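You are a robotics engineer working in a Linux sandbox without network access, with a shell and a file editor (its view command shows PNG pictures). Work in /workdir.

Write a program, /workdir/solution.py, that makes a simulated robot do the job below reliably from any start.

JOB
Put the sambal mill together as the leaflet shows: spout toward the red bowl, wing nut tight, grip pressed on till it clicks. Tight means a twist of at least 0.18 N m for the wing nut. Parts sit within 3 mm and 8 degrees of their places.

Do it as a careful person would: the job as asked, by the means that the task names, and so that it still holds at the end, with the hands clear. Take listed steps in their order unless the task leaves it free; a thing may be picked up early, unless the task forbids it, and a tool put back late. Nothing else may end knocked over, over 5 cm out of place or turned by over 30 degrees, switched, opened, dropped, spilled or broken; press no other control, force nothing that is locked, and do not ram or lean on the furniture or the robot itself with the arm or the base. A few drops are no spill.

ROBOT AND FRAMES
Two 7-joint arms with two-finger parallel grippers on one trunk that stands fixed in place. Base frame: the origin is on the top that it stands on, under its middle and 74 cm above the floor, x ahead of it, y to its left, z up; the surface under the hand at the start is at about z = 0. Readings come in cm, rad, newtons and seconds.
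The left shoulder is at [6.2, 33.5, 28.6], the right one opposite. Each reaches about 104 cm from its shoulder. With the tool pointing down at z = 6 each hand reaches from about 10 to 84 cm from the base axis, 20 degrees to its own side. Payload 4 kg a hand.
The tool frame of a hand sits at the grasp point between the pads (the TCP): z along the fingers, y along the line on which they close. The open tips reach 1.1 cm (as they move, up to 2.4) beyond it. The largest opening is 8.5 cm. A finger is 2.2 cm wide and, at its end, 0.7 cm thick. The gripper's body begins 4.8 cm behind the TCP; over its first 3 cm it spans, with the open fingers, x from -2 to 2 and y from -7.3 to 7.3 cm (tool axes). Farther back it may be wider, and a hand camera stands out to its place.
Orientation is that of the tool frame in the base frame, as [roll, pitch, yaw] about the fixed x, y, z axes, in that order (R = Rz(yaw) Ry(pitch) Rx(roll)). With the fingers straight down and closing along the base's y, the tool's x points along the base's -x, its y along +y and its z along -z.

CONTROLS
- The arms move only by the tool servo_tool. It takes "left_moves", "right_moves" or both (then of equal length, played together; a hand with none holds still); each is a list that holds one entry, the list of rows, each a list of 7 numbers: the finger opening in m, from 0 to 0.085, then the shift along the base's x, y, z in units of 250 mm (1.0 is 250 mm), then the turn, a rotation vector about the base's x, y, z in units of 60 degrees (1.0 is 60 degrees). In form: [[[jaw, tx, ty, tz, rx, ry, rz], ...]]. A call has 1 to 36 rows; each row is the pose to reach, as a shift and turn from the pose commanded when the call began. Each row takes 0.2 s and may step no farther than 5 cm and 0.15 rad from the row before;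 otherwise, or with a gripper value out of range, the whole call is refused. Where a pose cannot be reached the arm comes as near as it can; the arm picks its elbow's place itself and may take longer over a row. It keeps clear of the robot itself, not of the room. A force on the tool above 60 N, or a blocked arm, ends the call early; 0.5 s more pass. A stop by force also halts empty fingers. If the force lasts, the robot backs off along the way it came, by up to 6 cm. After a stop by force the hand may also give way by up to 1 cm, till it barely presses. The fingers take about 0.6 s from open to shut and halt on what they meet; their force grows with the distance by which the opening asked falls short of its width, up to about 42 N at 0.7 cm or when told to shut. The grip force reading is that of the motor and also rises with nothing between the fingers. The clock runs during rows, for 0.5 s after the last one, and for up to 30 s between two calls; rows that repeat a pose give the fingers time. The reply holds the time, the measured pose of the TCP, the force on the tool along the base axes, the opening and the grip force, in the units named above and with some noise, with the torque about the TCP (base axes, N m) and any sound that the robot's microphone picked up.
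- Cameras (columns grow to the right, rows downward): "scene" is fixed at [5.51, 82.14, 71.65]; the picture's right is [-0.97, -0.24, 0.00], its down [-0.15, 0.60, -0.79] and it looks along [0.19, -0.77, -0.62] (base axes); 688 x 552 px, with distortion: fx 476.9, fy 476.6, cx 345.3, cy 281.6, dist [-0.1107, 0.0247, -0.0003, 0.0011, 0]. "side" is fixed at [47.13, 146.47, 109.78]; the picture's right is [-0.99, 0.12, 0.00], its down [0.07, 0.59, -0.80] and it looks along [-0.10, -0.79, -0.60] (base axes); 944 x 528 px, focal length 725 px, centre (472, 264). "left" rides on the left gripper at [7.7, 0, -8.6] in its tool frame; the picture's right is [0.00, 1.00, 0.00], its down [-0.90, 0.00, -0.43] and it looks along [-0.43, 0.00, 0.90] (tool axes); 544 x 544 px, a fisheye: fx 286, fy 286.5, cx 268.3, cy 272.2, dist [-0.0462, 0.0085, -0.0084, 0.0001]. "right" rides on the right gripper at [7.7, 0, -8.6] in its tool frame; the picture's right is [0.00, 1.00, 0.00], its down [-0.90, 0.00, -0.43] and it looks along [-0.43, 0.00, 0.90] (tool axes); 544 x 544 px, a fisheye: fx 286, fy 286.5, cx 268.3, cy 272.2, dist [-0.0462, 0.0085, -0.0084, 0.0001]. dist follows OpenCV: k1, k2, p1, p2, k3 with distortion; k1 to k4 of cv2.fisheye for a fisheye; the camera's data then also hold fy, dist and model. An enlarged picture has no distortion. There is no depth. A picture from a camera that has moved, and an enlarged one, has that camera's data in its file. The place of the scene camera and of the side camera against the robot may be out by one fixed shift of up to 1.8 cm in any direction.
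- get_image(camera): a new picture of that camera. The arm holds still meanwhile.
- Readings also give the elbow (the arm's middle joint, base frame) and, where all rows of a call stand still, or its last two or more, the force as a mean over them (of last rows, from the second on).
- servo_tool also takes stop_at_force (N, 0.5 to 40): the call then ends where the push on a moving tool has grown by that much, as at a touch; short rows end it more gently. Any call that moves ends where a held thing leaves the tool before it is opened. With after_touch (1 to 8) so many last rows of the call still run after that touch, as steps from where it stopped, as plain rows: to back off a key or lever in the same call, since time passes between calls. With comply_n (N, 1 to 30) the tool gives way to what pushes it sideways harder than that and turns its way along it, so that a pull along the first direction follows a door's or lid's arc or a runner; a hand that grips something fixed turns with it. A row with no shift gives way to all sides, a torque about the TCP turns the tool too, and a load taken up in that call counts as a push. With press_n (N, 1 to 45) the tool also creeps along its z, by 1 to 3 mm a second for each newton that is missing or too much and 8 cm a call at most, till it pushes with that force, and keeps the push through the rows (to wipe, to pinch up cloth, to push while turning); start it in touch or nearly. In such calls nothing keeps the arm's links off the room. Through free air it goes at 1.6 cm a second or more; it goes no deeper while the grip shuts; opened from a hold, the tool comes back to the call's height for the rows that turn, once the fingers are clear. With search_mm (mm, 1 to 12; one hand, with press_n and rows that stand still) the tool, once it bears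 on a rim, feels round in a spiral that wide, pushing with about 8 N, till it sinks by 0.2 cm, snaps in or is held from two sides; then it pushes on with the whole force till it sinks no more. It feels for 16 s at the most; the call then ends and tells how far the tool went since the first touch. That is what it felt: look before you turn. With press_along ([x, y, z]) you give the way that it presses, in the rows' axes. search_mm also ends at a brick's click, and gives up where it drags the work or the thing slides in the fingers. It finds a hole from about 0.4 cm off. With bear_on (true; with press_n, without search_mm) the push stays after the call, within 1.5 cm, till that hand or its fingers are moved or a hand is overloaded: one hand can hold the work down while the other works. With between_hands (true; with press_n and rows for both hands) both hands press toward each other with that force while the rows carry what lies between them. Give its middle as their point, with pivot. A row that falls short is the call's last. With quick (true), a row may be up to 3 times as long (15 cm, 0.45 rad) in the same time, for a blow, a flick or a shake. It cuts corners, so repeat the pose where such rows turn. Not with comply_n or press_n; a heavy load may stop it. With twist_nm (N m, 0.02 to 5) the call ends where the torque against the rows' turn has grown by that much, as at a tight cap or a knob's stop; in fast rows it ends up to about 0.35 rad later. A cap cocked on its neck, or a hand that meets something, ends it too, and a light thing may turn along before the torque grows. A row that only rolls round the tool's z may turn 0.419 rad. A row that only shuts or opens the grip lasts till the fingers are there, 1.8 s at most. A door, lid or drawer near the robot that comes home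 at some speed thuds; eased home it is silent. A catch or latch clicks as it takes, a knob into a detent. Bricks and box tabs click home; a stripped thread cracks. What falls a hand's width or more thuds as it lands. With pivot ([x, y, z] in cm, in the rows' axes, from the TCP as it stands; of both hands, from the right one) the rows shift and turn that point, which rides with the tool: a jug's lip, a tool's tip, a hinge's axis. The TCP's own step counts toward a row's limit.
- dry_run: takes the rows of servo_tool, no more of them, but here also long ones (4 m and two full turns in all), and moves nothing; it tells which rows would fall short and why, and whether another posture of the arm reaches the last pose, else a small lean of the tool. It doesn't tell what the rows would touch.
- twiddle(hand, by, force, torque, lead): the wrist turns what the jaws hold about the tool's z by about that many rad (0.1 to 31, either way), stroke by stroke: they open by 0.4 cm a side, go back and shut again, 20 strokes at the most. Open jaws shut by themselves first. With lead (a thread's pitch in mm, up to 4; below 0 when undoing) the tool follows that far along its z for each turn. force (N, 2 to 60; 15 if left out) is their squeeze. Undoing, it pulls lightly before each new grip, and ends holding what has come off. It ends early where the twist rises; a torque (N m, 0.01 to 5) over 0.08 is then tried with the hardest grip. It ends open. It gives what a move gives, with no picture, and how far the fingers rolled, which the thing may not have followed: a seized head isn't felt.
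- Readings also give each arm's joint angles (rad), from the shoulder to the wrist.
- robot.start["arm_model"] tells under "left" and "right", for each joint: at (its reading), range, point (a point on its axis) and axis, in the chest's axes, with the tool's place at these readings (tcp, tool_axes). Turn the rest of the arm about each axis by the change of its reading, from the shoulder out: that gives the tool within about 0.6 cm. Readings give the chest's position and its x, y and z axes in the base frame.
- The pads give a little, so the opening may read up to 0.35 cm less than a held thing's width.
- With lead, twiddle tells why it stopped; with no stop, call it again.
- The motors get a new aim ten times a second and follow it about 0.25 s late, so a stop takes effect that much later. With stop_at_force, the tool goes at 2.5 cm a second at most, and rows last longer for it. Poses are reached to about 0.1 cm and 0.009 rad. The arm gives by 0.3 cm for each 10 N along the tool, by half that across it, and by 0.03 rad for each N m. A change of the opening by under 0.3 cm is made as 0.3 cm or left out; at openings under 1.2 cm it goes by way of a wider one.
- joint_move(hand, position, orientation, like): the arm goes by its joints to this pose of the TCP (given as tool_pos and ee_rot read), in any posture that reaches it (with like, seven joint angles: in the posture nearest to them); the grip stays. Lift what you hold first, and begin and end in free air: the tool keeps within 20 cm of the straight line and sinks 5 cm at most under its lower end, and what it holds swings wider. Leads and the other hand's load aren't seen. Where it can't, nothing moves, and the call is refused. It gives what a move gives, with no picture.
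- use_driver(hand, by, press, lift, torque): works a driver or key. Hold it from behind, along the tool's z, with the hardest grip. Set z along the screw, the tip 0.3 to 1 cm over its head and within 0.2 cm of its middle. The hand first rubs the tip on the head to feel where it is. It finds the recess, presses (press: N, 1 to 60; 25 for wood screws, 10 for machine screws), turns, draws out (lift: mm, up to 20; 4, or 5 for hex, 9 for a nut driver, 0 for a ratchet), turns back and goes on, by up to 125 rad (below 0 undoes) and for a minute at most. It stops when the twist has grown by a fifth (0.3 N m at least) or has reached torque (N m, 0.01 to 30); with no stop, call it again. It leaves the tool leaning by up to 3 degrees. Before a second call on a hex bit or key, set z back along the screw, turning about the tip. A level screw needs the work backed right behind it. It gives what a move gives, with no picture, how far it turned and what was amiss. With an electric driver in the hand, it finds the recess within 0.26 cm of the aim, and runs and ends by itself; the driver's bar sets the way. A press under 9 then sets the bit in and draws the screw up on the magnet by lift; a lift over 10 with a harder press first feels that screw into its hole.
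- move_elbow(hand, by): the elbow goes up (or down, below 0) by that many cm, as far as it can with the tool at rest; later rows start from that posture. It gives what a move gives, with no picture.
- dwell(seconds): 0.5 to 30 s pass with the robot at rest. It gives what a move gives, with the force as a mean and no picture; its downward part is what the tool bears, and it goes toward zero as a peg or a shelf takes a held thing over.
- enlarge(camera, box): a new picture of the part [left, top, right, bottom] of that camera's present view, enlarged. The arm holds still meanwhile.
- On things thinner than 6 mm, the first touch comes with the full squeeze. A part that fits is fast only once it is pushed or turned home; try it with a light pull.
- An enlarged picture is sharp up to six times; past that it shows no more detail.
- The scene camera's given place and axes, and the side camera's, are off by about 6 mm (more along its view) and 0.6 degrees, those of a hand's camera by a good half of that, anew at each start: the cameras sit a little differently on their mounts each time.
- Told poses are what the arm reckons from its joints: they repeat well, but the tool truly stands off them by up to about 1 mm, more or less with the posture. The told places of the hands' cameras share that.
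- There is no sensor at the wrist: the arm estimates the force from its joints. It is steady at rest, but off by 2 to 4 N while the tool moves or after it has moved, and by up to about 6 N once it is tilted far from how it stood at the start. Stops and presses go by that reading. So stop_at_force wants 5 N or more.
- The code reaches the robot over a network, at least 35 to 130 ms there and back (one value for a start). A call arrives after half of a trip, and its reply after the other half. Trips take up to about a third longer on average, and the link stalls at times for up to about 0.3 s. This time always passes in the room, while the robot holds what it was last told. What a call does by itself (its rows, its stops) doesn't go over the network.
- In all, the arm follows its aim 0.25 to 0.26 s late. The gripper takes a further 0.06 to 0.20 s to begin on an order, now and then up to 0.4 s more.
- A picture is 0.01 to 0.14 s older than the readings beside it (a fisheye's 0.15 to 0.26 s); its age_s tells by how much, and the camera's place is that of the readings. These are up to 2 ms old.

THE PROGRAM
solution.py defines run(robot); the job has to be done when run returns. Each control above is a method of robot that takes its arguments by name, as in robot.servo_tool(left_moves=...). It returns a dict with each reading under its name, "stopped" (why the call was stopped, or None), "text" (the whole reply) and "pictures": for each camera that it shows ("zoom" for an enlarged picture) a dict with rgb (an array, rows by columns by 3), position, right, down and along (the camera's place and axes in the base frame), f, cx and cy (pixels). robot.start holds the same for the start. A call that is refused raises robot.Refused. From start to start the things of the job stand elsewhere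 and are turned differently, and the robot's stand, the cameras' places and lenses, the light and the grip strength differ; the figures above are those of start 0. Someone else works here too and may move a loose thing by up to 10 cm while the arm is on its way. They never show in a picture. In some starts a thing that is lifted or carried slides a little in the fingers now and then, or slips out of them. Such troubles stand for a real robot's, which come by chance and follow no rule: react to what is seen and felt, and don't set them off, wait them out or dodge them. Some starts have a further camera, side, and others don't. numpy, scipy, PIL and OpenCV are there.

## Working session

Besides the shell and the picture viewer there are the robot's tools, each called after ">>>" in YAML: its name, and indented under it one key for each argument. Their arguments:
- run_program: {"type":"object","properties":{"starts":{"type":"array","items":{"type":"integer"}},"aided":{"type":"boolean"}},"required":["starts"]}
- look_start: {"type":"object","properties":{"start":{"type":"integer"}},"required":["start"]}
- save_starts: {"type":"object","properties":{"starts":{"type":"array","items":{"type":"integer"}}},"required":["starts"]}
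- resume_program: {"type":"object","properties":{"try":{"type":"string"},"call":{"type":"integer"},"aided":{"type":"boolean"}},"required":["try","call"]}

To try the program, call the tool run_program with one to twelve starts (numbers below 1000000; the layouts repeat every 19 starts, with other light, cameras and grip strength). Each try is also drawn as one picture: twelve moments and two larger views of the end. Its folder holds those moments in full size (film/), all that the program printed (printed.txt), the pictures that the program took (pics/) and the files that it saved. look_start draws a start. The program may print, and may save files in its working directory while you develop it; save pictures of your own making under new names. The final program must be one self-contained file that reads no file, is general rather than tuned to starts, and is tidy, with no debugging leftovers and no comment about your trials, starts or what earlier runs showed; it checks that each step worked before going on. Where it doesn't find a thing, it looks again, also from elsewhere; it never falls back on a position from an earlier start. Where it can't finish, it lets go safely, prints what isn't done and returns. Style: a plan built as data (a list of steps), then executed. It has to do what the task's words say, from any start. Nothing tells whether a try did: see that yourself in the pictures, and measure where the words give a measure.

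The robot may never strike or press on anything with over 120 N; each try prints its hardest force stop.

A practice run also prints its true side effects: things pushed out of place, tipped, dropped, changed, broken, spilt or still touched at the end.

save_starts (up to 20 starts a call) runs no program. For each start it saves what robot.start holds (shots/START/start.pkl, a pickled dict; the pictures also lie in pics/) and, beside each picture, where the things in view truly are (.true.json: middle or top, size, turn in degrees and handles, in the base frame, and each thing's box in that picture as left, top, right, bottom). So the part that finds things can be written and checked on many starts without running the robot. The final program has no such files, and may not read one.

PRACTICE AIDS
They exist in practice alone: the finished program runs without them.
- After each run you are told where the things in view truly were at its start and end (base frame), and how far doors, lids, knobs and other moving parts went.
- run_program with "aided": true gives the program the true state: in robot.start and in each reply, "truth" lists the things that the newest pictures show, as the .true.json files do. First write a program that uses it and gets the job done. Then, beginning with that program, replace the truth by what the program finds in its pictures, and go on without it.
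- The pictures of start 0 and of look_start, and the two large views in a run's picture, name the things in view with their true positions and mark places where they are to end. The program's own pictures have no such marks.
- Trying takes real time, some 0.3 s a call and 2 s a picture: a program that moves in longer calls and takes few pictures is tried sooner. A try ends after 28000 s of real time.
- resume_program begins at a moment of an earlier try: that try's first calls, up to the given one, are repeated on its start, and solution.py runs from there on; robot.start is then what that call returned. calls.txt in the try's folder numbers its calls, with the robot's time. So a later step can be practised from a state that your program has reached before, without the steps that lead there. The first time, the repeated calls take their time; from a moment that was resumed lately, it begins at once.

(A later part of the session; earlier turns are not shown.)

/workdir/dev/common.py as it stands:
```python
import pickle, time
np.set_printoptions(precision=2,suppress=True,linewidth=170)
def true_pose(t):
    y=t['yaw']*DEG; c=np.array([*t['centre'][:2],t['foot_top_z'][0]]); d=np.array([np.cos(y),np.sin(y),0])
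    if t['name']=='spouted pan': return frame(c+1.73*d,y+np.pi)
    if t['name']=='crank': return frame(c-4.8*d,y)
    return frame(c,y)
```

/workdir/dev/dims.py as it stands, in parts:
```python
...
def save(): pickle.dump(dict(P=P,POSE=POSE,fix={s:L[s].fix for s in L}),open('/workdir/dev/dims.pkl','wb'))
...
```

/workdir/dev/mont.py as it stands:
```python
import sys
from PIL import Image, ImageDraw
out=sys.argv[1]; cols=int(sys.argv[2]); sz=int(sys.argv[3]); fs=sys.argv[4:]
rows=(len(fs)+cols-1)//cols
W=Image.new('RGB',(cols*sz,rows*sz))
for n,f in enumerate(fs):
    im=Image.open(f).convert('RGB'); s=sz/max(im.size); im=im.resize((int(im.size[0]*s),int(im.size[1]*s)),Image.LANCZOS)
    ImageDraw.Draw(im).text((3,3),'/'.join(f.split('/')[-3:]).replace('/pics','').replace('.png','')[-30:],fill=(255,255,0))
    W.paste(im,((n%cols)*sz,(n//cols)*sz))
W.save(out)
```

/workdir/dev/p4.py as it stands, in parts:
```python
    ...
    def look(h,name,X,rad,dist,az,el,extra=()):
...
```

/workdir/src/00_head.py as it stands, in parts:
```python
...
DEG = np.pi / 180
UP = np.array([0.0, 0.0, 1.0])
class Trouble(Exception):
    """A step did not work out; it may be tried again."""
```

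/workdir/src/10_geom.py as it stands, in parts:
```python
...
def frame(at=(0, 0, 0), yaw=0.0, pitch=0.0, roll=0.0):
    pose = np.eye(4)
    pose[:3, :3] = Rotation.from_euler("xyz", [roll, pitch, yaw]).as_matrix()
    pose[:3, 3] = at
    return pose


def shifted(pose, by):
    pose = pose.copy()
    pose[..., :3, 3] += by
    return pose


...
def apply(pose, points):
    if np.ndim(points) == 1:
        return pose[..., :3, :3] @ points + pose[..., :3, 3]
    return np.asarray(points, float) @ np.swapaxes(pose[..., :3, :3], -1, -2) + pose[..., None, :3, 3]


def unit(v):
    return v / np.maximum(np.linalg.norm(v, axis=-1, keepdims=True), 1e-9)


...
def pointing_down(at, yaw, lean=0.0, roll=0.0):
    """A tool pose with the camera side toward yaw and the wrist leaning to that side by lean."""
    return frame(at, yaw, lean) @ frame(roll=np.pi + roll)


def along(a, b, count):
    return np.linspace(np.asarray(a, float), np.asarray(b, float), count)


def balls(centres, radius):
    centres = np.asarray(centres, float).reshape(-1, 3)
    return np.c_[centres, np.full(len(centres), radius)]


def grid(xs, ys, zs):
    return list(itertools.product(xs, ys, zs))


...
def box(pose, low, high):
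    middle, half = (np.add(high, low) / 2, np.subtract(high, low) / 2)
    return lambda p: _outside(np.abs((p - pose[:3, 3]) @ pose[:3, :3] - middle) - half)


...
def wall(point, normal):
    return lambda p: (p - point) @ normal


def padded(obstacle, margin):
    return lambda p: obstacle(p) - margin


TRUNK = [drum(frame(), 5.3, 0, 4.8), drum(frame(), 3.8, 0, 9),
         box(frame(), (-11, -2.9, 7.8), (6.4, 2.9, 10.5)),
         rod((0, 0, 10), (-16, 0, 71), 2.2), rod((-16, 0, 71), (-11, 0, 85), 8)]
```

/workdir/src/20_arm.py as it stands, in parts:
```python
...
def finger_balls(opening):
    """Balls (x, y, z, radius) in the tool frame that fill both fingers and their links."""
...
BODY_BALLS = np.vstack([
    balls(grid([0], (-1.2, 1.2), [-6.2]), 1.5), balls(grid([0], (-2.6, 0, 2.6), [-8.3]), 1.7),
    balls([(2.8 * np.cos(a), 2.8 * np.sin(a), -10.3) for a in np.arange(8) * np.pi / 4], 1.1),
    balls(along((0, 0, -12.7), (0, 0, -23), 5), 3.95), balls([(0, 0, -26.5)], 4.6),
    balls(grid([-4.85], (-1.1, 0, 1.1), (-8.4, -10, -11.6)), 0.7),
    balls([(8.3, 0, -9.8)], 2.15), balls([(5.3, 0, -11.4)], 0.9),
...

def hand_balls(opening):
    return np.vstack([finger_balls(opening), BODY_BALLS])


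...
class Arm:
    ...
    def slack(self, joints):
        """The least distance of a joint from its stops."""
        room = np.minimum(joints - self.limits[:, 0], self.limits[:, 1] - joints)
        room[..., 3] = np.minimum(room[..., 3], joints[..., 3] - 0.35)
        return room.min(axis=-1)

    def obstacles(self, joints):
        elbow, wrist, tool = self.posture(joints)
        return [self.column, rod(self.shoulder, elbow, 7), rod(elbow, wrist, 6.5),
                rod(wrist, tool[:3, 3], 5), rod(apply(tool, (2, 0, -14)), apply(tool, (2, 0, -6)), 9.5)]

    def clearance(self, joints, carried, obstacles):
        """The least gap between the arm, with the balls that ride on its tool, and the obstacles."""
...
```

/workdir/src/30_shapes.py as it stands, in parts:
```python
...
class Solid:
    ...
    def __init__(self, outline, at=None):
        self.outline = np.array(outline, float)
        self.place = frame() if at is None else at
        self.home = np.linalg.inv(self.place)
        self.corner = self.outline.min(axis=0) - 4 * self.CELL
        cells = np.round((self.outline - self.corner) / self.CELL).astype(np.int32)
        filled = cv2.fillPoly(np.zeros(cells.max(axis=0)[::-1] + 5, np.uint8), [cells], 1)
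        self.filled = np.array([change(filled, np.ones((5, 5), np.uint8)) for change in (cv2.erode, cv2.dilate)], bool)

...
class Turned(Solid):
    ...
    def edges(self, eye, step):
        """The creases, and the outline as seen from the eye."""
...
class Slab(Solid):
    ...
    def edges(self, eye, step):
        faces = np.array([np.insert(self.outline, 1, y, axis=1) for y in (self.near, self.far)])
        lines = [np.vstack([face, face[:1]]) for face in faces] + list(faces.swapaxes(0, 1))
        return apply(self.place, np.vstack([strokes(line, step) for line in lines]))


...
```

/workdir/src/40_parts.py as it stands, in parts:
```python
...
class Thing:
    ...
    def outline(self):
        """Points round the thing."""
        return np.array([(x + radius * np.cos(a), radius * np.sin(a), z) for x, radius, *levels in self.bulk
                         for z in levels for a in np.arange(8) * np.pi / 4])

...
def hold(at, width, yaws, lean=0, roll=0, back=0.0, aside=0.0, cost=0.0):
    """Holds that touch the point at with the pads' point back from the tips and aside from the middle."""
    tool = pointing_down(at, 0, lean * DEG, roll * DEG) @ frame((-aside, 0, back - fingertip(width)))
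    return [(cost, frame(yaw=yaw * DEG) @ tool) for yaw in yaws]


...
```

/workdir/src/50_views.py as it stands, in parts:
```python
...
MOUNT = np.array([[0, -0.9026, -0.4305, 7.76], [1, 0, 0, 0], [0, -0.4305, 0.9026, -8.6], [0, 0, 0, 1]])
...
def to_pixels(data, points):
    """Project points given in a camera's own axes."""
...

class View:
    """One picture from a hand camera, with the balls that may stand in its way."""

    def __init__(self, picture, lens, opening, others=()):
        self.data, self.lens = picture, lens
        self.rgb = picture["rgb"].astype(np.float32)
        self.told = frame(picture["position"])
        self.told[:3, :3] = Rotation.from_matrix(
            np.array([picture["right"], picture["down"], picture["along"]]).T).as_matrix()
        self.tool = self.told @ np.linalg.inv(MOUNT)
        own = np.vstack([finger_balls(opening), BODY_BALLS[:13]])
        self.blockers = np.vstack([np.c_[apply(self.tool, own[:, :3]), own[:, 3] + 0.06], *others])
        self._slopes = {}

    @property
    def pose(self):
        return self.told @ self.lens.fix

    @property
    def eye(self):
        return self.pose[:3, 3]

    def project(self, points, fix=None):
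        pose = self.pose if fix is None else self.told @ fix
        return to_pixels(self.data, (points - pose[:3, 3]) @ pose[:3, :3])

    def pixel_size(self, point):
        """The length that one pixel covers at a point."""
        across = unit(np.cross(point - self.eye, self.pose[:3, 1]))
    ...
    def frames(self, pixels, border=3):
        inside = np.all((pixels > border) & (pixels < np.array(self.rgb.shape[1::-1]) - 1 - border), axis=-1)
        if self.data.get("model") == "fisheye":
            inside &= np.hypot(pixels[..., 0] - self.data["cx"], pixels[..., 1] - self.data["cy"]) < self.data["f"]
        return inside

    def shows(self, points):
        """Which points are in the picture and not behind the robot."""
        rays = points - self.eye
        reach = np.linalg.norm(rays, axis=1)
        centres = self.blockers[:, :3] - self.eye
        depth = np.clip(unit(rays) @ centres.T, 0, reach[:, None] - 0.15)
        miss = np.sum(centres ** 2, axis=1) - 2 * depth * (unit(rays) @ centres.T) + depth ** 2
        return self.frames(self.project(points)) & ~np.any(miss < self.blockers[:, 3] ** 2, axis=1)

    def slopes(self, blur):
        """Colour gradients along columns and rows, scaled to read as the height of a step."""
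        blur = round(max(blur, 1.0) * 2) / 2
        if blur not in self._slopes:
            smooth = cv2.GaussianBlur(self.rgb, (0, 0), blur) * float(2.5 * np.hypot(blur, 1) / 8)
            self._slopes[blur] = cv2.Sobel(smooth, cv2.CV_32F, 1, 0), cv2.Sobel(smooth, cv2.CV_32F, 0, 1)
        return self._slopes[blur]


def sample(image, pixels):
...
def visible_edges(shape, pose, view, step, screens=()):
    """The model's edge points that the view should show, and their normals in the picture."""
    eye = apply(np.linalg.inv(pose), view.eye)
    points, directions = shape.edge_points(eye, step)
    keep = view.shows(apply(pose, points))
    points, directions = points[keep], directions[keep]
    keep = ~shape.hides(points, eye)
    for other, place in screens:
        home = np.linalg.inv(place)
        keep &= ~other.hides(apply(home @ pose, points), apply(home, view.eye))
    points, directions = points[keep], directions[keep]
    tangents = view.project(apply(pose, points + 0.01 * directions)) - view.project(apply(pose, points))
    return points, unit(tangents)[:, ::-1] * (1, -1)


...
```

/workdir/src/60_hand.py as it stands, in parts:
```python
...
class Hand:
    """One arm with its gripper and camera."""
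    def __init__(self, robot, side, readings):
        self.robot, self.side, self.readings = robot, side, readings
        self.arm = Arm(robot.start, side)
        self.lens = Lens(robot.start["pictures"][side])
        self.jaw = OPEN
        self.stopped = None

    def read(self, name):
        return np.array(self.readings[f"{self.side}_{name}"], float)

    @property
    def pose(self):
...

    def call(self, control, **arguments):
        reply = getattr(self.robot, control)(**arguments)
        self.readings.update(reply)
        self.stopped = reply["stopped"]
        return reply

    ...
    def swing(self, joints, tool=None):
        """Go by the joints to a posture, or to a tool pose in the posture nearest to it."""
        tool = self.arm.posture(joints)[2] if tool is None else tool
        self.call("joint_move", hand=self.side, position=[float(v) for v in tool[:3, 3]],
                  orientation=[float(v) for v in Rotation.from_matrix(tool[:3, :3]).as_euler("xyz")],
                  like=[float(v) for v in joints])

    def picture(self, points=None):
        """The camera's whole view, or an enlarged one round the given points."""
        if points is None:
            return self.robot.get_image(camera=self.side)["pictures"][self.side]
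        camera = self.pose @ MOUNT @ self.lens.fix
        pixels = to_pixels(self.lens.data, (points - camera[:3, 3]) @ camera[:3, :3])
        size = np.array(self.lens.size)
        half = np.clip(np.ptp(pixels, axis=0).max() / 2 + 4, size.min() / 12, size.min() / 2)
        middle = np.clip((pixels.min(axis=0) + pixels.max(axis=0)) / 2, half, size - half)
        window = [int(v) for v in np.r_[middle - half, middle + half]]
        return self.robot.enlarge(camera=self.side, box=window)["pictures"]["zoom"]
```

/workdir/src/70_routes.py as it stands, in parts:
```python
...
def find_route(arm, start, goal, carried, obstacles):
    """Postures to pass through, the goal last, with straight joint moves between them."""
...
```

View /workdir/pics/s.png

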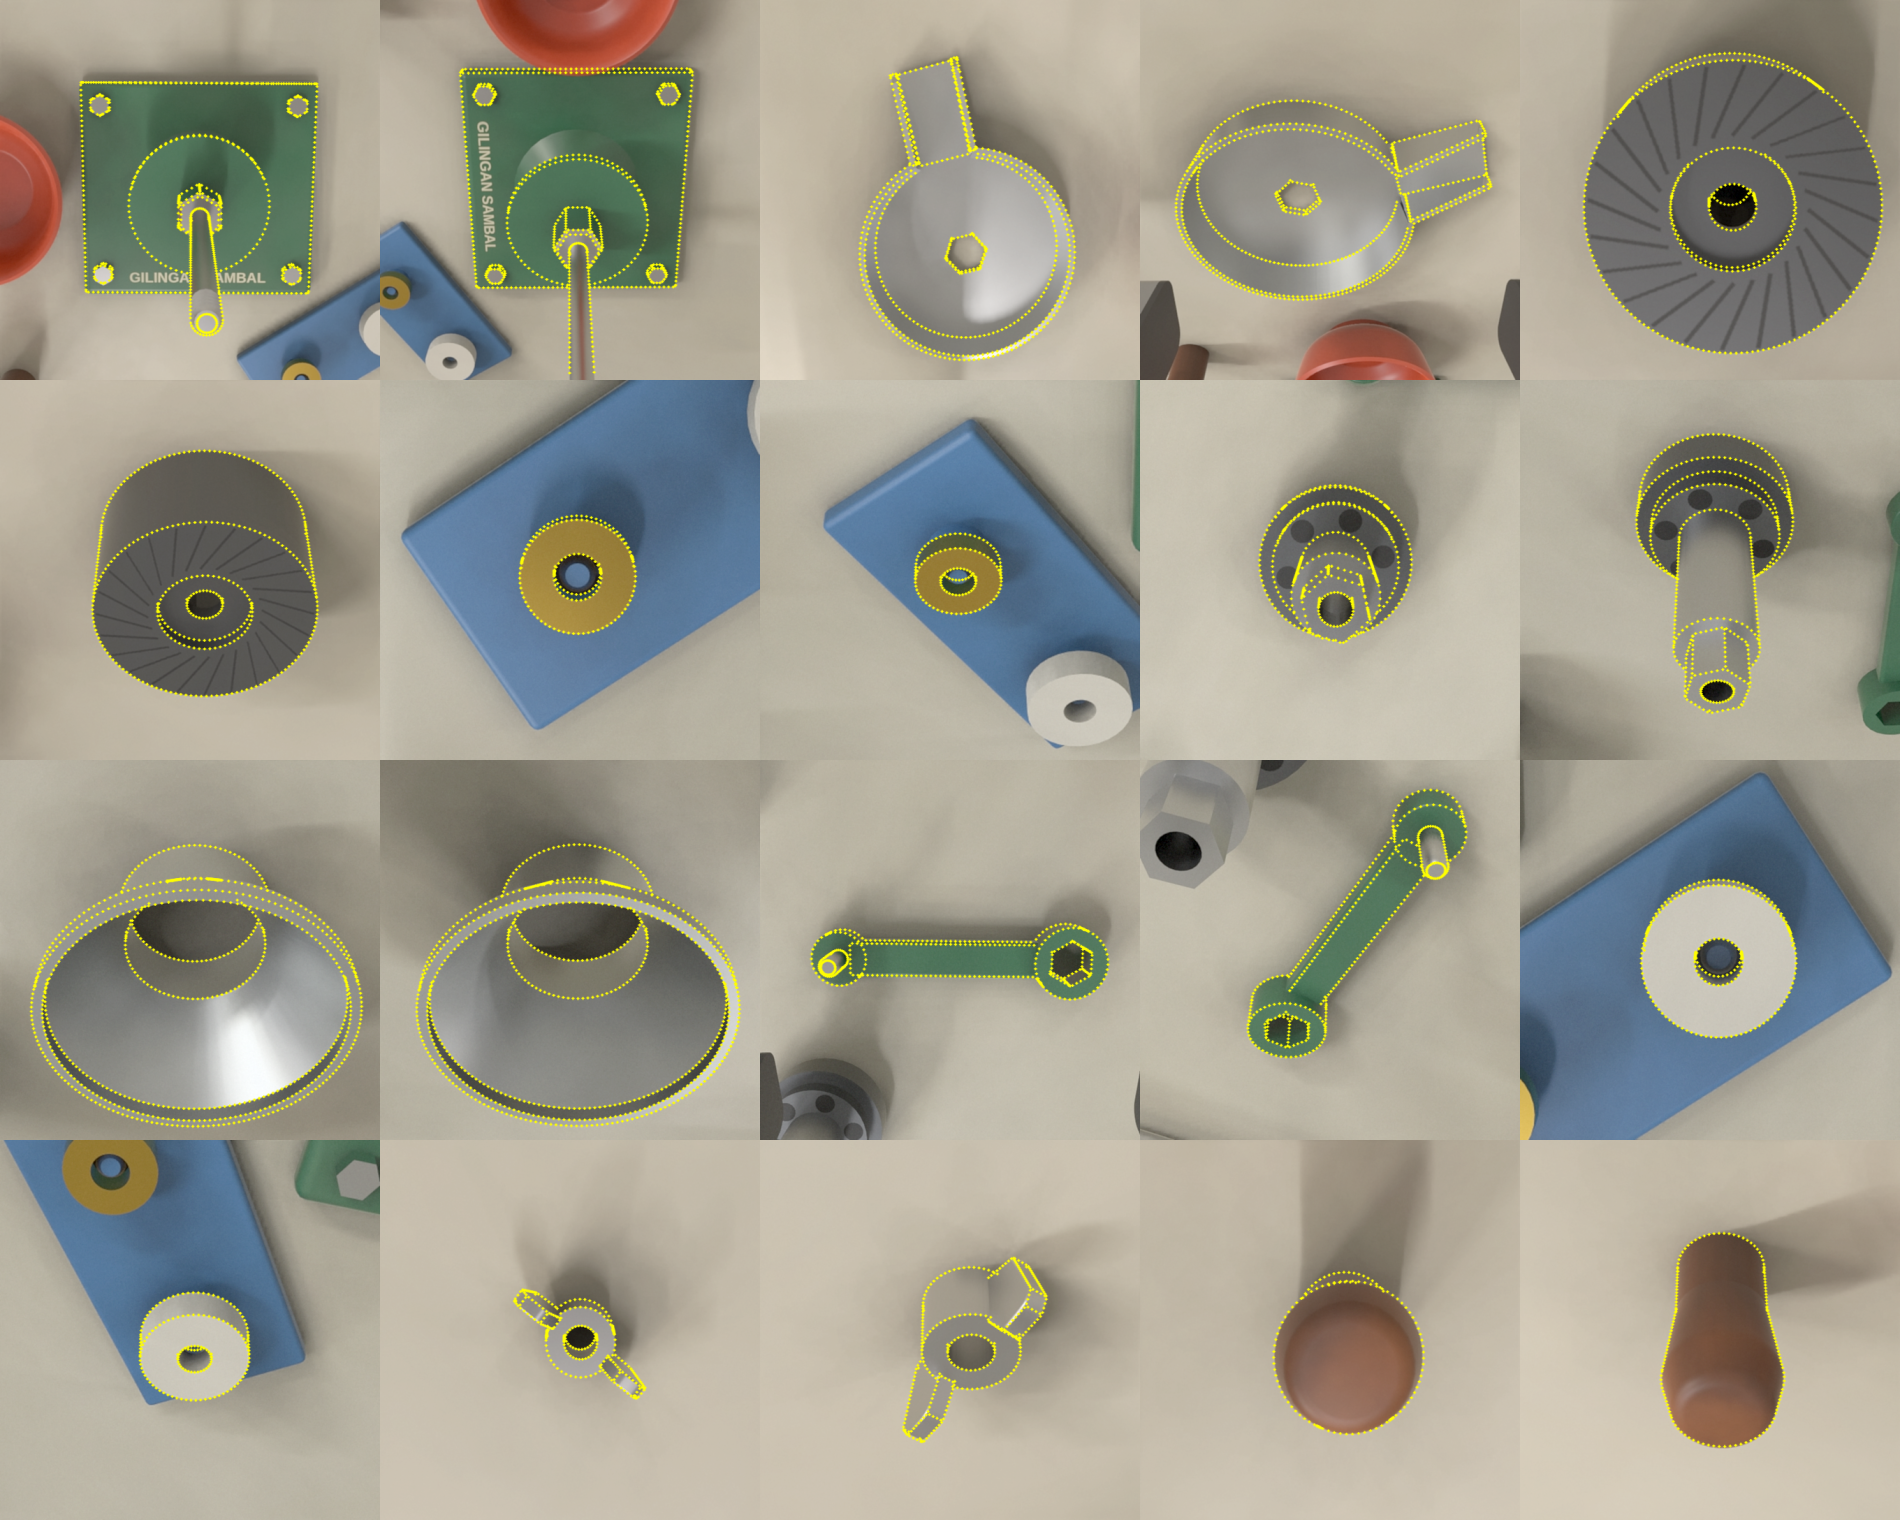

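```bash
cd /workdir; python - <<'E'
s=open('/workdir/src/50_views.py').read()
old=s[s.index("    def shows(self, points):"):s.index("    def slopes(self, blur):")]
s=s.replace(old,'''    def shows(self, points):
        """Which points are in the picture and not behind the robot."""
        return self.frames(self.project(points)) & in_sight(self.eye, points, self.blockers)

''')
s=s.replace('''class View:
''','''def in_sight(eye, points, blockers):
    """Which points have none of the balls between them and the eye."""
    rays, centres = points - eye, blockers[:, :3] - eye
    nearest = unit(rays) @ centres.T
    depth = np.clip(nearest, 0, np.linalg.norm(rays, axis=1, keepdims=True) - 0.15)
    return ~np.any(np.sum(centres ** 2, axis=1) - 2 * depth * nearest + depth ** 2 < blockers[:, 3] ** 2, axis=1)


class View:
''')
s=s.replace("self.blockers = np.vstack([np.c_[apply(self.tool, own[:, :3]), own[:, 3] + 0.06], *others])","self.blockers = np.vstack([carry(self.tool, own + (0, 0, 0, 0.06)), *others])")
open('/workdir/src/50_views.py','w').write(s)
s=open('/workdir/src/10_geom.py').read()
s=s.replace('''def grid(xs''','''def carry(pose, balls):
    return np.c_[apply(pose, balls[:, :3]), balls[:, 3]]


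def grid(xs''')
s=s.replace('''def shifted(pose, by):''','''def inverse(pose):
    return np.linalg.inv(pose)


def shifted(pose, by):''')
open('/workdir/src/10_geom.py','w').write(s)
s=open('/workdir/src/20_arm.py').read()
s=s.replace('''def hand_balls(opening):
    return np.vstack([finger_balls(opening), BODY_BALLS])
''','''def hand_balls(opening, margin=0.5):
    return np.vstack([finger_balls(opening), BODY_BALLS + (0, 0, 0, margin)])
''')
s=s.replace('''        room[..., 3] = np.minimum(room[..., 3], joints[..., 3] - 0.35)
''','''        room[..., 3::2] = np.minimum(room[..., 3::2], np.abs(joints[..., 3::2]) - 0.3)
''')
s=s.replace('''    def obstacles(self, joints):''','''    def balls(self, joints, opening):
        """Balls in the base frame that cover the arm and its hand."""
        elbow, wrist, tool = self.posture(joints)
        return np.vstack([balls(along(self.shoulder * (1, 1, 0), self.shoulder, 7), 5.0),
                          balls(along(self.shoulder, elbow, 9), 6.0), balls(along(elbow, wrist, 8), 5.5),
                          carry(tool, hand_balls(opening, 0.1))])

    def obstacles(self, joints):''')
open('/workdir/src/20_arm.py','w').write(s)
s=open('/workdir/src/60_hand.py').read()
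s=s.replace('''        self.stopped = None

''','''        self.stopped = None
        self.other = None
        self.part = None          # what the fingers hold
        self.held = None          # its pose in the tool frame

''',1)
s=s.replace('''    def call(self''','''    @property
    def carried(self):
        """The balls that ride on the tool."""
        load = [carry(self.held, self.part.balls())] if self.part else []
        return np.vstack([hand_balls(self.width)] + load)

    def call(self''')
old=s[s.index("    def picture(self"):]
s=s.replace(old,'''    def look(self, points=None):
        """The camera's whole view, or an enlarged one round the given points."""
        if points is None:
            picture = self.robot.get_image(camera=self.side)["pictures"][self.side]
        else:
            camera = self.pose @ MOUNT @ self.lens.fix
            pixels = to_pixels(self.lens.data, apply(inverse(camera), points))
            size = np.array(self.lens.size)
            half = np.clip(np.ptp(pixels, axis=0).max() / 2 + 4, size.min() / 12, size.min() / 2)
            middle = np.clip((pixels.min(axis=0) + pixels.max(axis=0)) / 2, half, size - half)
            window = [int(v) for v in np.r_[middle - half, middle + half]]
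            picture = self.robot.enlarge(camera=self.side, box=window)["pictures"]["zoom"]
        return View(picture, self.lens, self.width, [self.other.arm.balls(self.other.joints, self.other.width)])


''')
open('/workdir/src/60_hand.py','w').write(s)
E
sed -i 's/np\.linalg\.inv(pose)/inverse(pose)/; s/np\.linalg\.inv(place)/inverse(place)/; s/np\.linalg\.inv(MOUNT)/inverse(MOUNT)/; s/np\.linalg\.inv(self\.place)/inverse(self.place)/' src/30_shapes.py src/50_views.py
cat >> src/70_routes.py <<'E'
def rate_moves(arm, tools, carried, close, others):
    """Judge straight moves, each a row of tool poses: give the first joints and a merit, above 0 if it can be done.

    The hand may come close to some obstacles; it should keep away from the others.
    """
    best, merit = np.zeros((len(tools), 7)), np.zeros(len(tools))
    for swivel in (0, 0.3, -0.3, 0.65, -0.65):
        joints = arm.joints(tools, swivel)
        miss = np.linalg.norm(arm.posture(joints)[2][..., :3, 3] - tools[..., :3, 3], axis=-1).max(axis=1)
        jump = np.abs(np.diff(joints, axis=1, prepend=joints[:, :1])).max(axis=(1, 2))
        slack = arm.slack(joints).min(axis=1)
        worth = np.flatnonzero((miss < 0.05) & (jump < 1.0) & (slack > 0.07) & (merit < 2.6 - abs(swivel)))
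        if not len(worth):
            continue
        touch, room = (arm.clearance(joints[worth], carried, group).min(axis=1) for group in (close, others))
        score = 1 + np.minimum(room / 2.5, 1) + np.minimum(slack[worth] / 0.35, 1) - abs(swivel)
        better = (touch > 0.05) & (room > 0.3) & (score > merit[worth])
        best[worth[better]], merit[worth[better]] = joints[worth[better], 0], score[better]
    return best, merit


def viewpoints(target, azimuths, elevations, distances, aims=(0, 15, -15)):
    """Tool poses from which the camera looks at the target, off its axis by one of the aims."""
    poses = []
    for azimuth, elevation, distance, aim in itertools.product(azimuths, elevations, distances, aims):
        tool = pointing_down((0, 0, 0), azimuth, (64.5 - elevation + aim) * DEG)
        eye = target + distance * frame(yaw=azimuth, pitch=-elevation * DEG)[:3, 0]
        poses.append(shifted(tool, eye - (tool @ MOUNT)[:3, 3]))
    return np.array(poses)


E
cat > src/80_cell.py <<'E'
# ---------------------------------------------------------------- the two hands and what they know

TABLE = wall(np.zeros(3), UP)
AROUND = np.arange(24) * 15 * DEG


class Cell:
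    """The robot's hands, and where everything round them is."""

    def __init__(self, robot):
        self.robot = robot
        readings = dict(robot.start)
        self.hands = [Hand(robot, side, readings) for side in ("left", "right")]
        self.hands[0].other, self.hands[1].other = self.hands[::-1]
        self.fixtures = list(TRUNK)
        self.places = {}
        self.mounted = [MILL]

    def obstacles(self, things):
        return [obstacle for thing in things if thing in self.places for obstacle in thing.obstacles(self.places[thing])]

    def surroundings(self, without=()):
        return self.fixtures + self.obstacles(thing for thing in self.places if thing not in without)

    def screens(self, thing):
        """The shapes that may hide the thing's edges."""
        found = [(other.shape, pose) for other, pose in self.places.items() if other is not thing
                 and (thing not in self.places or np.linalg.norm(pose[:2, 3] - self.places[thing][:2, 3]) < 16)]
        return found + [(hand.part.shape, hand.pose @ hand.held) for hand in self.hands if hand.part not in (None, thing)]

    def travel(self, hand, joints):
        """Take a hand through free air to a posture."""
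        if np.abs(joints - hand.joints).max() < 0.01:
            return
        obstacles = [TABLE] + self.surroundings() + hand.other.arm.obstacles(hand.other.joints)
        route = find_route(hand.arm, hand.joints, joints, hand.carried, obstacles)
        if route is None:
            raise Trouble(f"the {hand.side} arm has no free way")
        for posture in route:
            try:
                hand.swing(posture)
            except self.robot.Refused as refusal:
                raise Trouble(f"the {hand.side} arm could not move: {refusal}") from None
            if hand.stopped:
                raise Trouble(f"the {hand.side} arm was stopped: {hand.stopped}")

    def park(self, hand):
        """Take a hand high up and to its own side."""
        side = np.sign(hand.arm.shoulder[1])
        tools = np.array([[pointing_down(hand.arm.shoulder * (1, 1, 0) + frame(yaw=side * turn * DEG)[:3, 0] * 32 + 42 * UP,
                                         side * turn * DEG)] for turn in (25, 0, 50)])
        joints, merit = rate_moves(hand.arm, tools, hand.carried, [TABLE], [padded(o, 4) for o in self.surroundings()])
        self.travel(hand, joints[np.argmax(merit - np.arange(len(merit)) * 0.3)])

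    def take_view(self, hand, tools, merits, avoid=()):
        """Go to the best of some viewpoints that can be reached."""
        obstacles = self.surroundings() + hand.other.arm.obstacles(hand.other.joints) + list(avoid)
        order = np.argsort(-merits)
        for first in range(0, len(order), 60):
            some = order[first:first + 60]
            joints, merit = rate_moves(hand.arm, tools[some, None], hand.carried, [padded(TABLE, 4)],
                                       [padded(obstacle, 2) for obstacle in obstacles])
            for k in np.argsort(-merit - merits[some])[:8]:
                if merit[k] > 0:
                    try:
                        self.travel(hand, joints[k])
                    except Trouble:
                        continue
                    hand.call("dwell", seconds=0.5)
                    return
        raise Trouble(f"the {hand.side} camera finds no place to look from")

    def calibrate(self, hand):
        """Find where the camera truly sits on the hand, from three views of the mill."""
        mill, views = self.places[MILL], []
        towards = np.arctan2(*(mill[1::-1, 3] - hand.arm.shoulder[1::-1]))
        for turn, elevation in ((-100, 50), (0, 75), (100, 50)):
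            turns = np.array([0, 15, -15, 30, -30, 50, -50])
            tools = viewpoints(apply(mill, (0, 0, 9)), towards + (turn + turns) * DEG, (elevation, elevation + 12), (26, 33), [0])
            self.take_view(hand, tools, -0.1 * np.arange(len(tools)))
            views.append(hand.look(apply(mill, MILL.outline())))
        return views


E
cat > src/85_moves.py <<'E'
# ---------------------------------------------------------------- picking parts up

BACK_OFF = 9.0
SPARE = 1.5       # how much wider than the part the jaws open


@dataclass
class Transfer:
    """A way to take a part from where it is to a goal."""
    hand: Hand
    hold: np.ndarray      # the tool in the part's frame
    start: np.ndarray     # the joints just short of the part
    goal: np.ndarray      # the part's pose at the end


def backed(tools, distance):
    return tools @ frame((0, 0, -distance))


def plan_transfer(cell, part, goals, rise, onto):
    """The best hand, hold and goal; the part comes down on its goal from rise above, close to the things in onto."""
    place, carried = cell.places[part], hand_balls(part.width + SPARE)
    costs, holds = (np.array(column) for column in zip(*part.holds))
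    tools = place @ holds
    picks = np.stack([backed(tools, BACK_OFF), backed(tools, BACK_OFF / 2), tools, shifted(tools, BACK_OFF * UP)], 1)
    under = [thing for thing in cell.places if thing is PEG_BOARD and part in (SPACER, WASHER)
             or thing in cell.mounted and np.linalg.norm(place[:2, 3] - cell.places[MILL][:2, 3]) < 1]
    best = (0.0, None)
    for hand in cell.hands:
        starts, merit = rate_moves(hand.arm, picks, carried, [TABLE] + cell.obstacles(under),
                                   cell.surroundings([part] + under) + [hand.other.arm.column])
        merit = (merit > 0) * (merit + 1 - costs)
        for k in np.argsort(-merit):
            if merit[k] <= 0 or merit[k] + 3 <= best[0] + 0.15:
                break
            tools = goals @ holds[k]
            puts = np.stack([shifted(tools, rise * UP), shifted(tools, rise / 2 * UP), tools, backed(tools, BACK_OFF)], 1)
            ends = rate_moves(hand.arm, puts, carried, [TABLE] + cell.obstacles(onto),
                              cell.surroundings([part] + onto) + [hand.other.arm.column])[1]
            if ends.max() > 0 and merit[k] + ends.max() > best[0]:
                best = (merit[k] + ends.max(), Transfer(hand, holds[k], starts[k], goals[ends.argmax()]))
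    return best[1]


E
cat > dev/offline.py <<'E'
import glob,json,sys
for f in sorted(glob.glob('/workdir/src/*.py')): exec(open(f).read())
exec(open('/workdir/dev/common.py').read())
class FakeRobot:
    class Refused(Exception): pass
    def __init__(s,n): s.start=pickle.load(open(f'/workdir/shots/{n}/start.pkl','rb'))
def truth_of(n):
    T={}
    for f in glob.glob(f'/workdir/shots/{n}/pics/*.true.json'):
        for t in json.load(open(f))['things']: T[t['name']]=t
    return T
E
cat >> dev/common.py <<'E'
def fill_from_truth(cell,T):
    b=T['sambal bowl']; yaw=(b['yaw']-180)*DEG
    mill=frame((*b['centre'][:2],0),yaw)@frame((0,-11.5,0)); cell.places[MILL]=mill; cell.places[BOWL]=frame((*b['centre'][:2],0))
    for p in PARTS:
        if p.name in T: cell.places[p]=true_pose(T[p.name])
    if SPACER in cell.places and WASHER in cell.places:
        a,b=cell.places[SPACER][:3,3],cell.places[WASHER][:3,3]; cell.places[PEG_BOARD]=frame((a+b)/2*(1,1,0),np.arctan2(*(b-a)[1::-1]))
    cell.fixtures+=[wall(apply(mill,(45.,0,0)),-mill[:3,0]),wall(apply(mill,(0,-80.,0)),mill[:3,1])]+[box(mill@frame((16,y,0)),(-11,-8,0),(11,8,8)) for y in(50,-50)]
    t=T['leaflet']; s=np.array(t['size']); lf=frame(t['centre'],t['yaw']*DEG)
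    cell.fixtures+=[box(lf,(-21,-9.65+k*4,-13.3),(21,9.65,-13.3+min(26.5,(k+1)*8))) for k in range(4)]
E
cat > dev/t_plan.py <<'E'
exec(open('/workdir/dev/offline.py').read())
SEATS={PAN:5.5,LOWER_BURR:5.86,SPACER:9.35,UPPER_BURR:9.16,HOPPER:10.76,CRANK:16.96,WASHER:18.56,NUT:19.46,GRIP:17.96}
for n in map(int,sys.argv[1:]):
    cell=Cell(FakeRobot(n)); T=truth_of(n)
    if 'sambal bowl' not in T: print(n,'no bowl'); continue
    fill_from_truth(cell,T); mill=cell.places[MILL]; out=[]
    for p in PARTS:
        t=time.time()
        base=mill@frame((0,-10 if p is GRIP else 0,SEATS[p]),-np.pi/2 if p is CRANK else np.pi/2)
        goals=np.array([base@frame(yaw=a) for a in p.turns()])
        if p in cell.places:
            tr=plan_transfer(cell,p,goals,23-SEATS[p],list(cell.mounted))
            out.append(f'{p.name[:7]}:'+(f'{tr.hand.side[0]}{np.arccos(-tr.hold[2,2])/DEG:.0f}' if tr else 'NONE')+f'({time.time()-t:.0f}s)')
        else: out.append(p.name[:7]+':?')
        cell.places[p]=goals[0]; cell.mounted.append(p)
    print(n,*out,flush=True)
E
python dev/t_plan.py 0 1 2 3
```

```text
0 spouted:r5(0s) lower b:NONE(15s) brass s:l39(1s) upper b:NONE(3s) hopper:l28(0s) crank:l0(0s) nylon w:l0(0s) wing nu:NONE(0s) crank g:r0(0s)
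1 no bowlTraceback (most recent call last):
  File "/workdir/dev/t_plan.py", line 6, in <module>
    fill_from_truth(cell,T); mill=cell.places[MILL]; out=[]
    ~~~~~~~~~~~~~~~^^^^^^^^
  File "<string>", line 16, in fill_from_truth
KeyError: 'leaflet'
```

```bash
cd /workdir; python dev/mont.py pics/s.png 3 500 shots/{3,9,14}/pics/000_left.png shots/{3,9,14}/pics/000_right.png
```

```text
(no output)
```

View /workdir/pics/s.png

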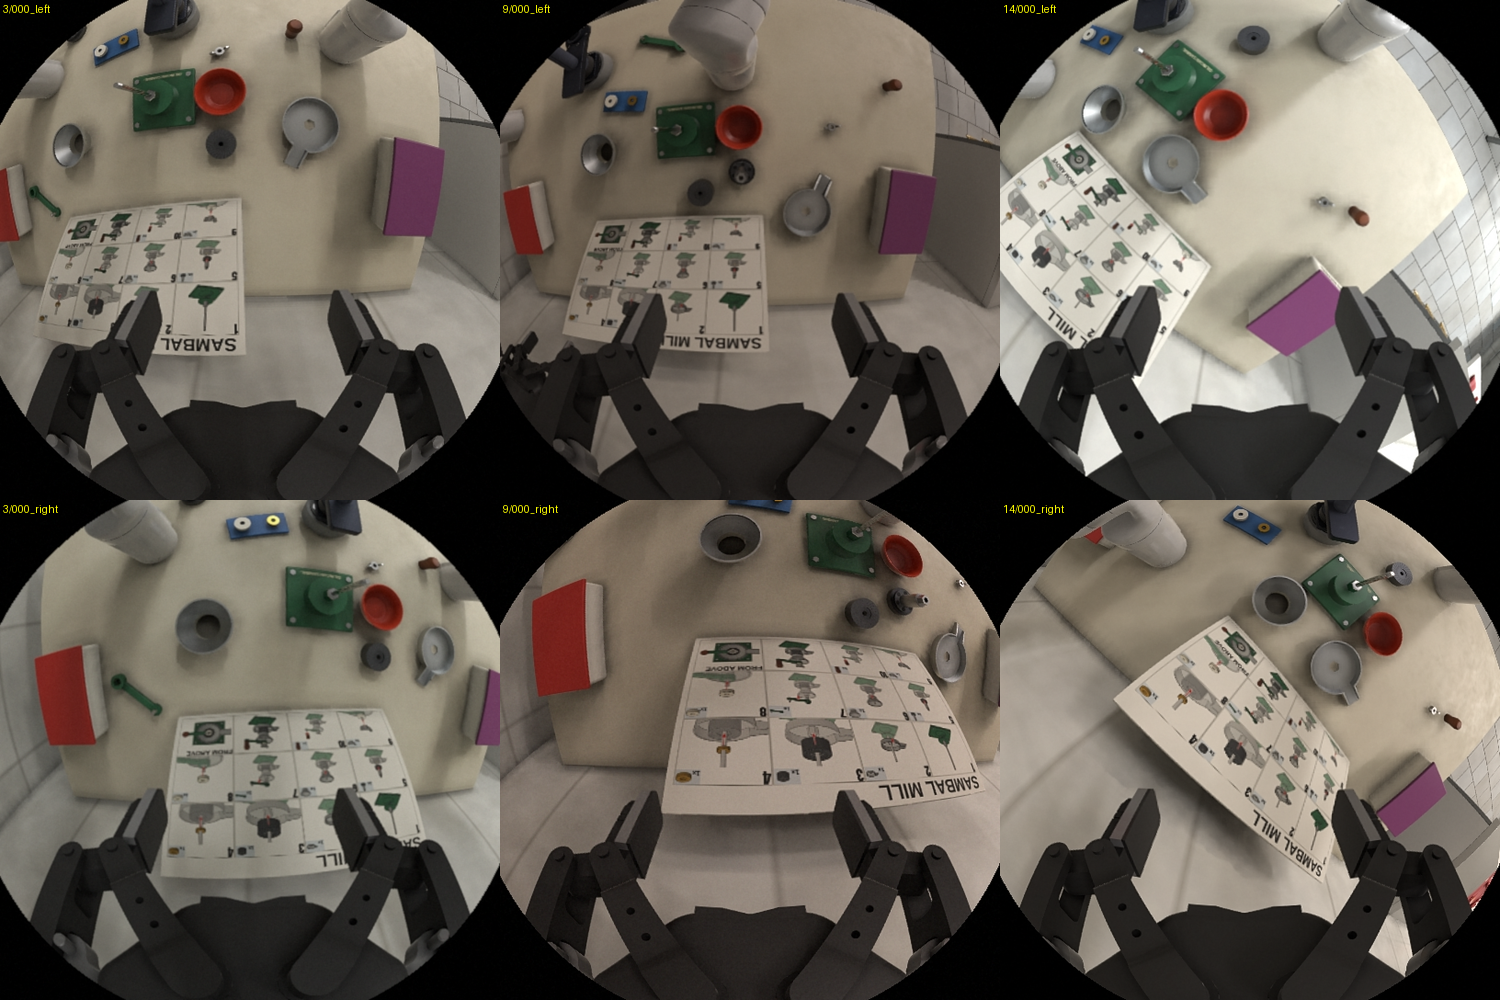

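```bash
cd /workdir; cat > /tmp/t.py <<'E'
exec(open('/workdir/dev/offline.py').read())
G=np.stack(np.meshgrid(np.arange(-45,80,.5),np.arange(-80,80,.5),[0.],indexing='ij'),-1)[:,:,0]
def tint(v):
    l=np.log(cv2.GaussianBlur(v.rgb,(0,0),1.0)+6); return np.dstack([l[...,0]-l[...,1],l[...,2]-l[...,1],l[...,1]])
mark={'spouted pan':(3,0,.36),'lower burr':(2,0,3),'brass spacer':(.8,0,.6),'upper burr':(2,0,2),'hopper':(3.6,0,4),'crank':(5,0,1),'nylon washer':(1,0,.9),'wing nut':(0.65,0,1.4),'crank grip':(0,0,5.8),'sambal bowl':(0,0,1),'leaflet':(0,0,0)}
R={}
for n in range(19):
    r=FakeRobot(n); T=truth_of(n); c=Cell(r)
    for h in c.hands:
        v=View(r.start['pictures'][h.side],h.lens,8.5,[h.other.arm.balls(h.other.joints,8.5),h.arm.balls(h.joints,8.5)[:16]])
        t=tint(v); P=G.reshape(-1,3); P=P[(np.abs(P[:,0]-20)<20)&(np.abs(P[:,1])<45)]; P=P[v.shows(P)]
        m=np.median(sample(t,v.project(P)),0); R.setdefault('table',[]).append(m)
        s=sample(t,v.project(P))-m; R.setdefault('table q',[]).append([np.percentile(np.hypot(s[:,0],s[:,1]),q) for q in(25,50,65)])
        for k,x in T.items():
            if k=='leaflet': continue
            p=apply(true_pose(x),np.array([mark[k]]))
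            if v.shows(p)[0]: R.setdefault(k,[]).append(sample(t,v.project(p))[0]-m)
for k,a in R.items(): print(k.ljust(14),len(a),*np.percentile(a,(10,50,90),axis=0))
E
python /tmp/t.py
```

```text
Traceback (most recent call last):
  File "/tmp/t.py", line 16, in <module>
    p=apply(true_pose(x),np.array([mark[k]]))
                                   ~~~~^^^
KeyError: 'peg board'
```

```bash
cd /workdir; sed -i "s/'leaflet':(0,0,0)}/'peg board':(0,1.8,.7)}/; s/if k=='leaflet': continue/if k not in mark: R.setdefault('?'+k,[]).append([0,0,0]); continue/" /tmp/t.py; python /tmp/t.py; grep -l 'peg board' shots/*/pics/*.true.json | head -3; python - <<'E'
import json,glob
for f in sorted(glob.glob('/workdir/shots/*/pics/*.true.json')):
    T={t['name']:t for t in json.load(open(f))['things']}
    if 'peg board' in T and 'brass spacer' in T and 'nylon washer' in T: print(f[14:],[ (T[k]['centre'],T[k]['yaw']) for k in('peg board','brass spacer','nylon washer')],T['peg board']['size']); break
E
```

```text
table          38 [ 0.01 -0.18  4.66] [ 0.05 -0.15  4.84] [ 0.09 -0.11  5.01]
table q        38 [0.01 0.01 0.02] [0.01 0.01 0.02] [0.01 0.02 0.03]
spouted pan    38 [-0.05  0.09 -0.25] [-0.04  0.1  -0.18] [-0.04  0.11 -0.01]
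lower burr     35 [-0.06  0.08 -0.95] [-0.05  0.13 -0.67] [-0.03  0.15 -0.23]
brass spacer   37 [-0.21 -0.5  -0.64] [ 0.06 -0.17 -0.54] [ 0.15  0.32 -0.23]
upper burr     29 [-0.05  0.02 -1.32] [-0.04  0.11 -1.01] [-0.01  0.15 -0.22]
hopper         38 [-0.07  0.04 -0.72] [-0.05  0.09 -0.47] [-0.03  0.13 -0.09]
crank          33 [-0.54 -0.2  -0.8 ] [-0.44 -0.17 -0.58] [-0.25 -0.1  -0.33]
nylon washer   35 [-0.07  0.04 -0.03] [-0.03  0.06  0.15] [-0.01  0.14  0.25]
wing nut       33 [-0.04  0.04 -0.4 ] [-0.02  0.06 -0.13] [-0.    0.11  0.17]
crank grip     29 [ 0.21 -0.16 -0.89] [ 0.34 -0.09 -0.63] [ 0.38 -0.01 -0.33]
sambal bowl    32 [ 0.39 -0.14 -1.42] [ 0.91 -0.09 -1.23] [ 0.97  0.07 -0.49]
?leaflet       36 [0. 0. 0.] [0. 0. 0.] [0. 0. 0.]
peg board      12 [-0.52  0.44 -0.66] [-0.46  0.48 -0.59] [-0.36  0.5  -0.5 ]
?sealed chilli tub 2 [0. 0. 0.] [0. 0. 0.] [0. 0. 0.]
shots/13/pics/000_left.true.json
shots/13/pics/000_right.true.json
shots/13/pics/000_scene.true.json
/13/pics/000_left.true.json [([16.5, -16.6, 1.0], -55.0), ([14.9, -14.3, 1.9], -55.0), ([18.1, -18.9, 2.1], -55.0)] [11.0, 5.0, 2.0]
```

```bash
cd /workdir; cat > /tmp/t.py <<'E'
exec(open('/workdir/dev/offline.py').read())
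from PIL import Image
G=np.stack(np.meshgrid(np.arange(80,-35,-.4),np.arange(75,-75,-.4),[0.5],indexing='ij'),-1)[:,:,0]
def tint(v):
    l=np.log(cv2.GaussianBlur(v.rgb,(0,0),1.2)+6); return np.dstack([l[...,0]-l[...,1],l[...,2]-l[...,1],l[...,1]])
rows=[]
for n in (3,9,14):
    r=FakeRobot(n); c=Cell(r); ims=[]
    for h in c.hands:
        v=View(r.start['pictures'][h.side],h.lens,8.5,[h.other.arm.balls(h.other.joints,8.5),h.arm.balls(h.joints,8.5)[:16]])
        t=tint(v); P=G.reshape(-1,3); ok=v.shows(P).reshape(G.shape[:2]); s=sample(t,v.project(G))
        s-=np.median(s[ok&(np.abs(G[...,0]-20)<20)&(np.abs(G[...,1])<45)],0)
        im=np.clip(128+np.dstack([s[...,0]*800,-(s[...,0]+s[...,1])*400,s[...,1]*800]),0,255)*ok[...,None]; ims.append(im.astype(np.uint8))
    rows.append(np.vstack(ims))
Image.fromarray(np.hstack(rows)).save('pics/s.png')
E
python /tmp/t.py
```

```text
(no output)
```

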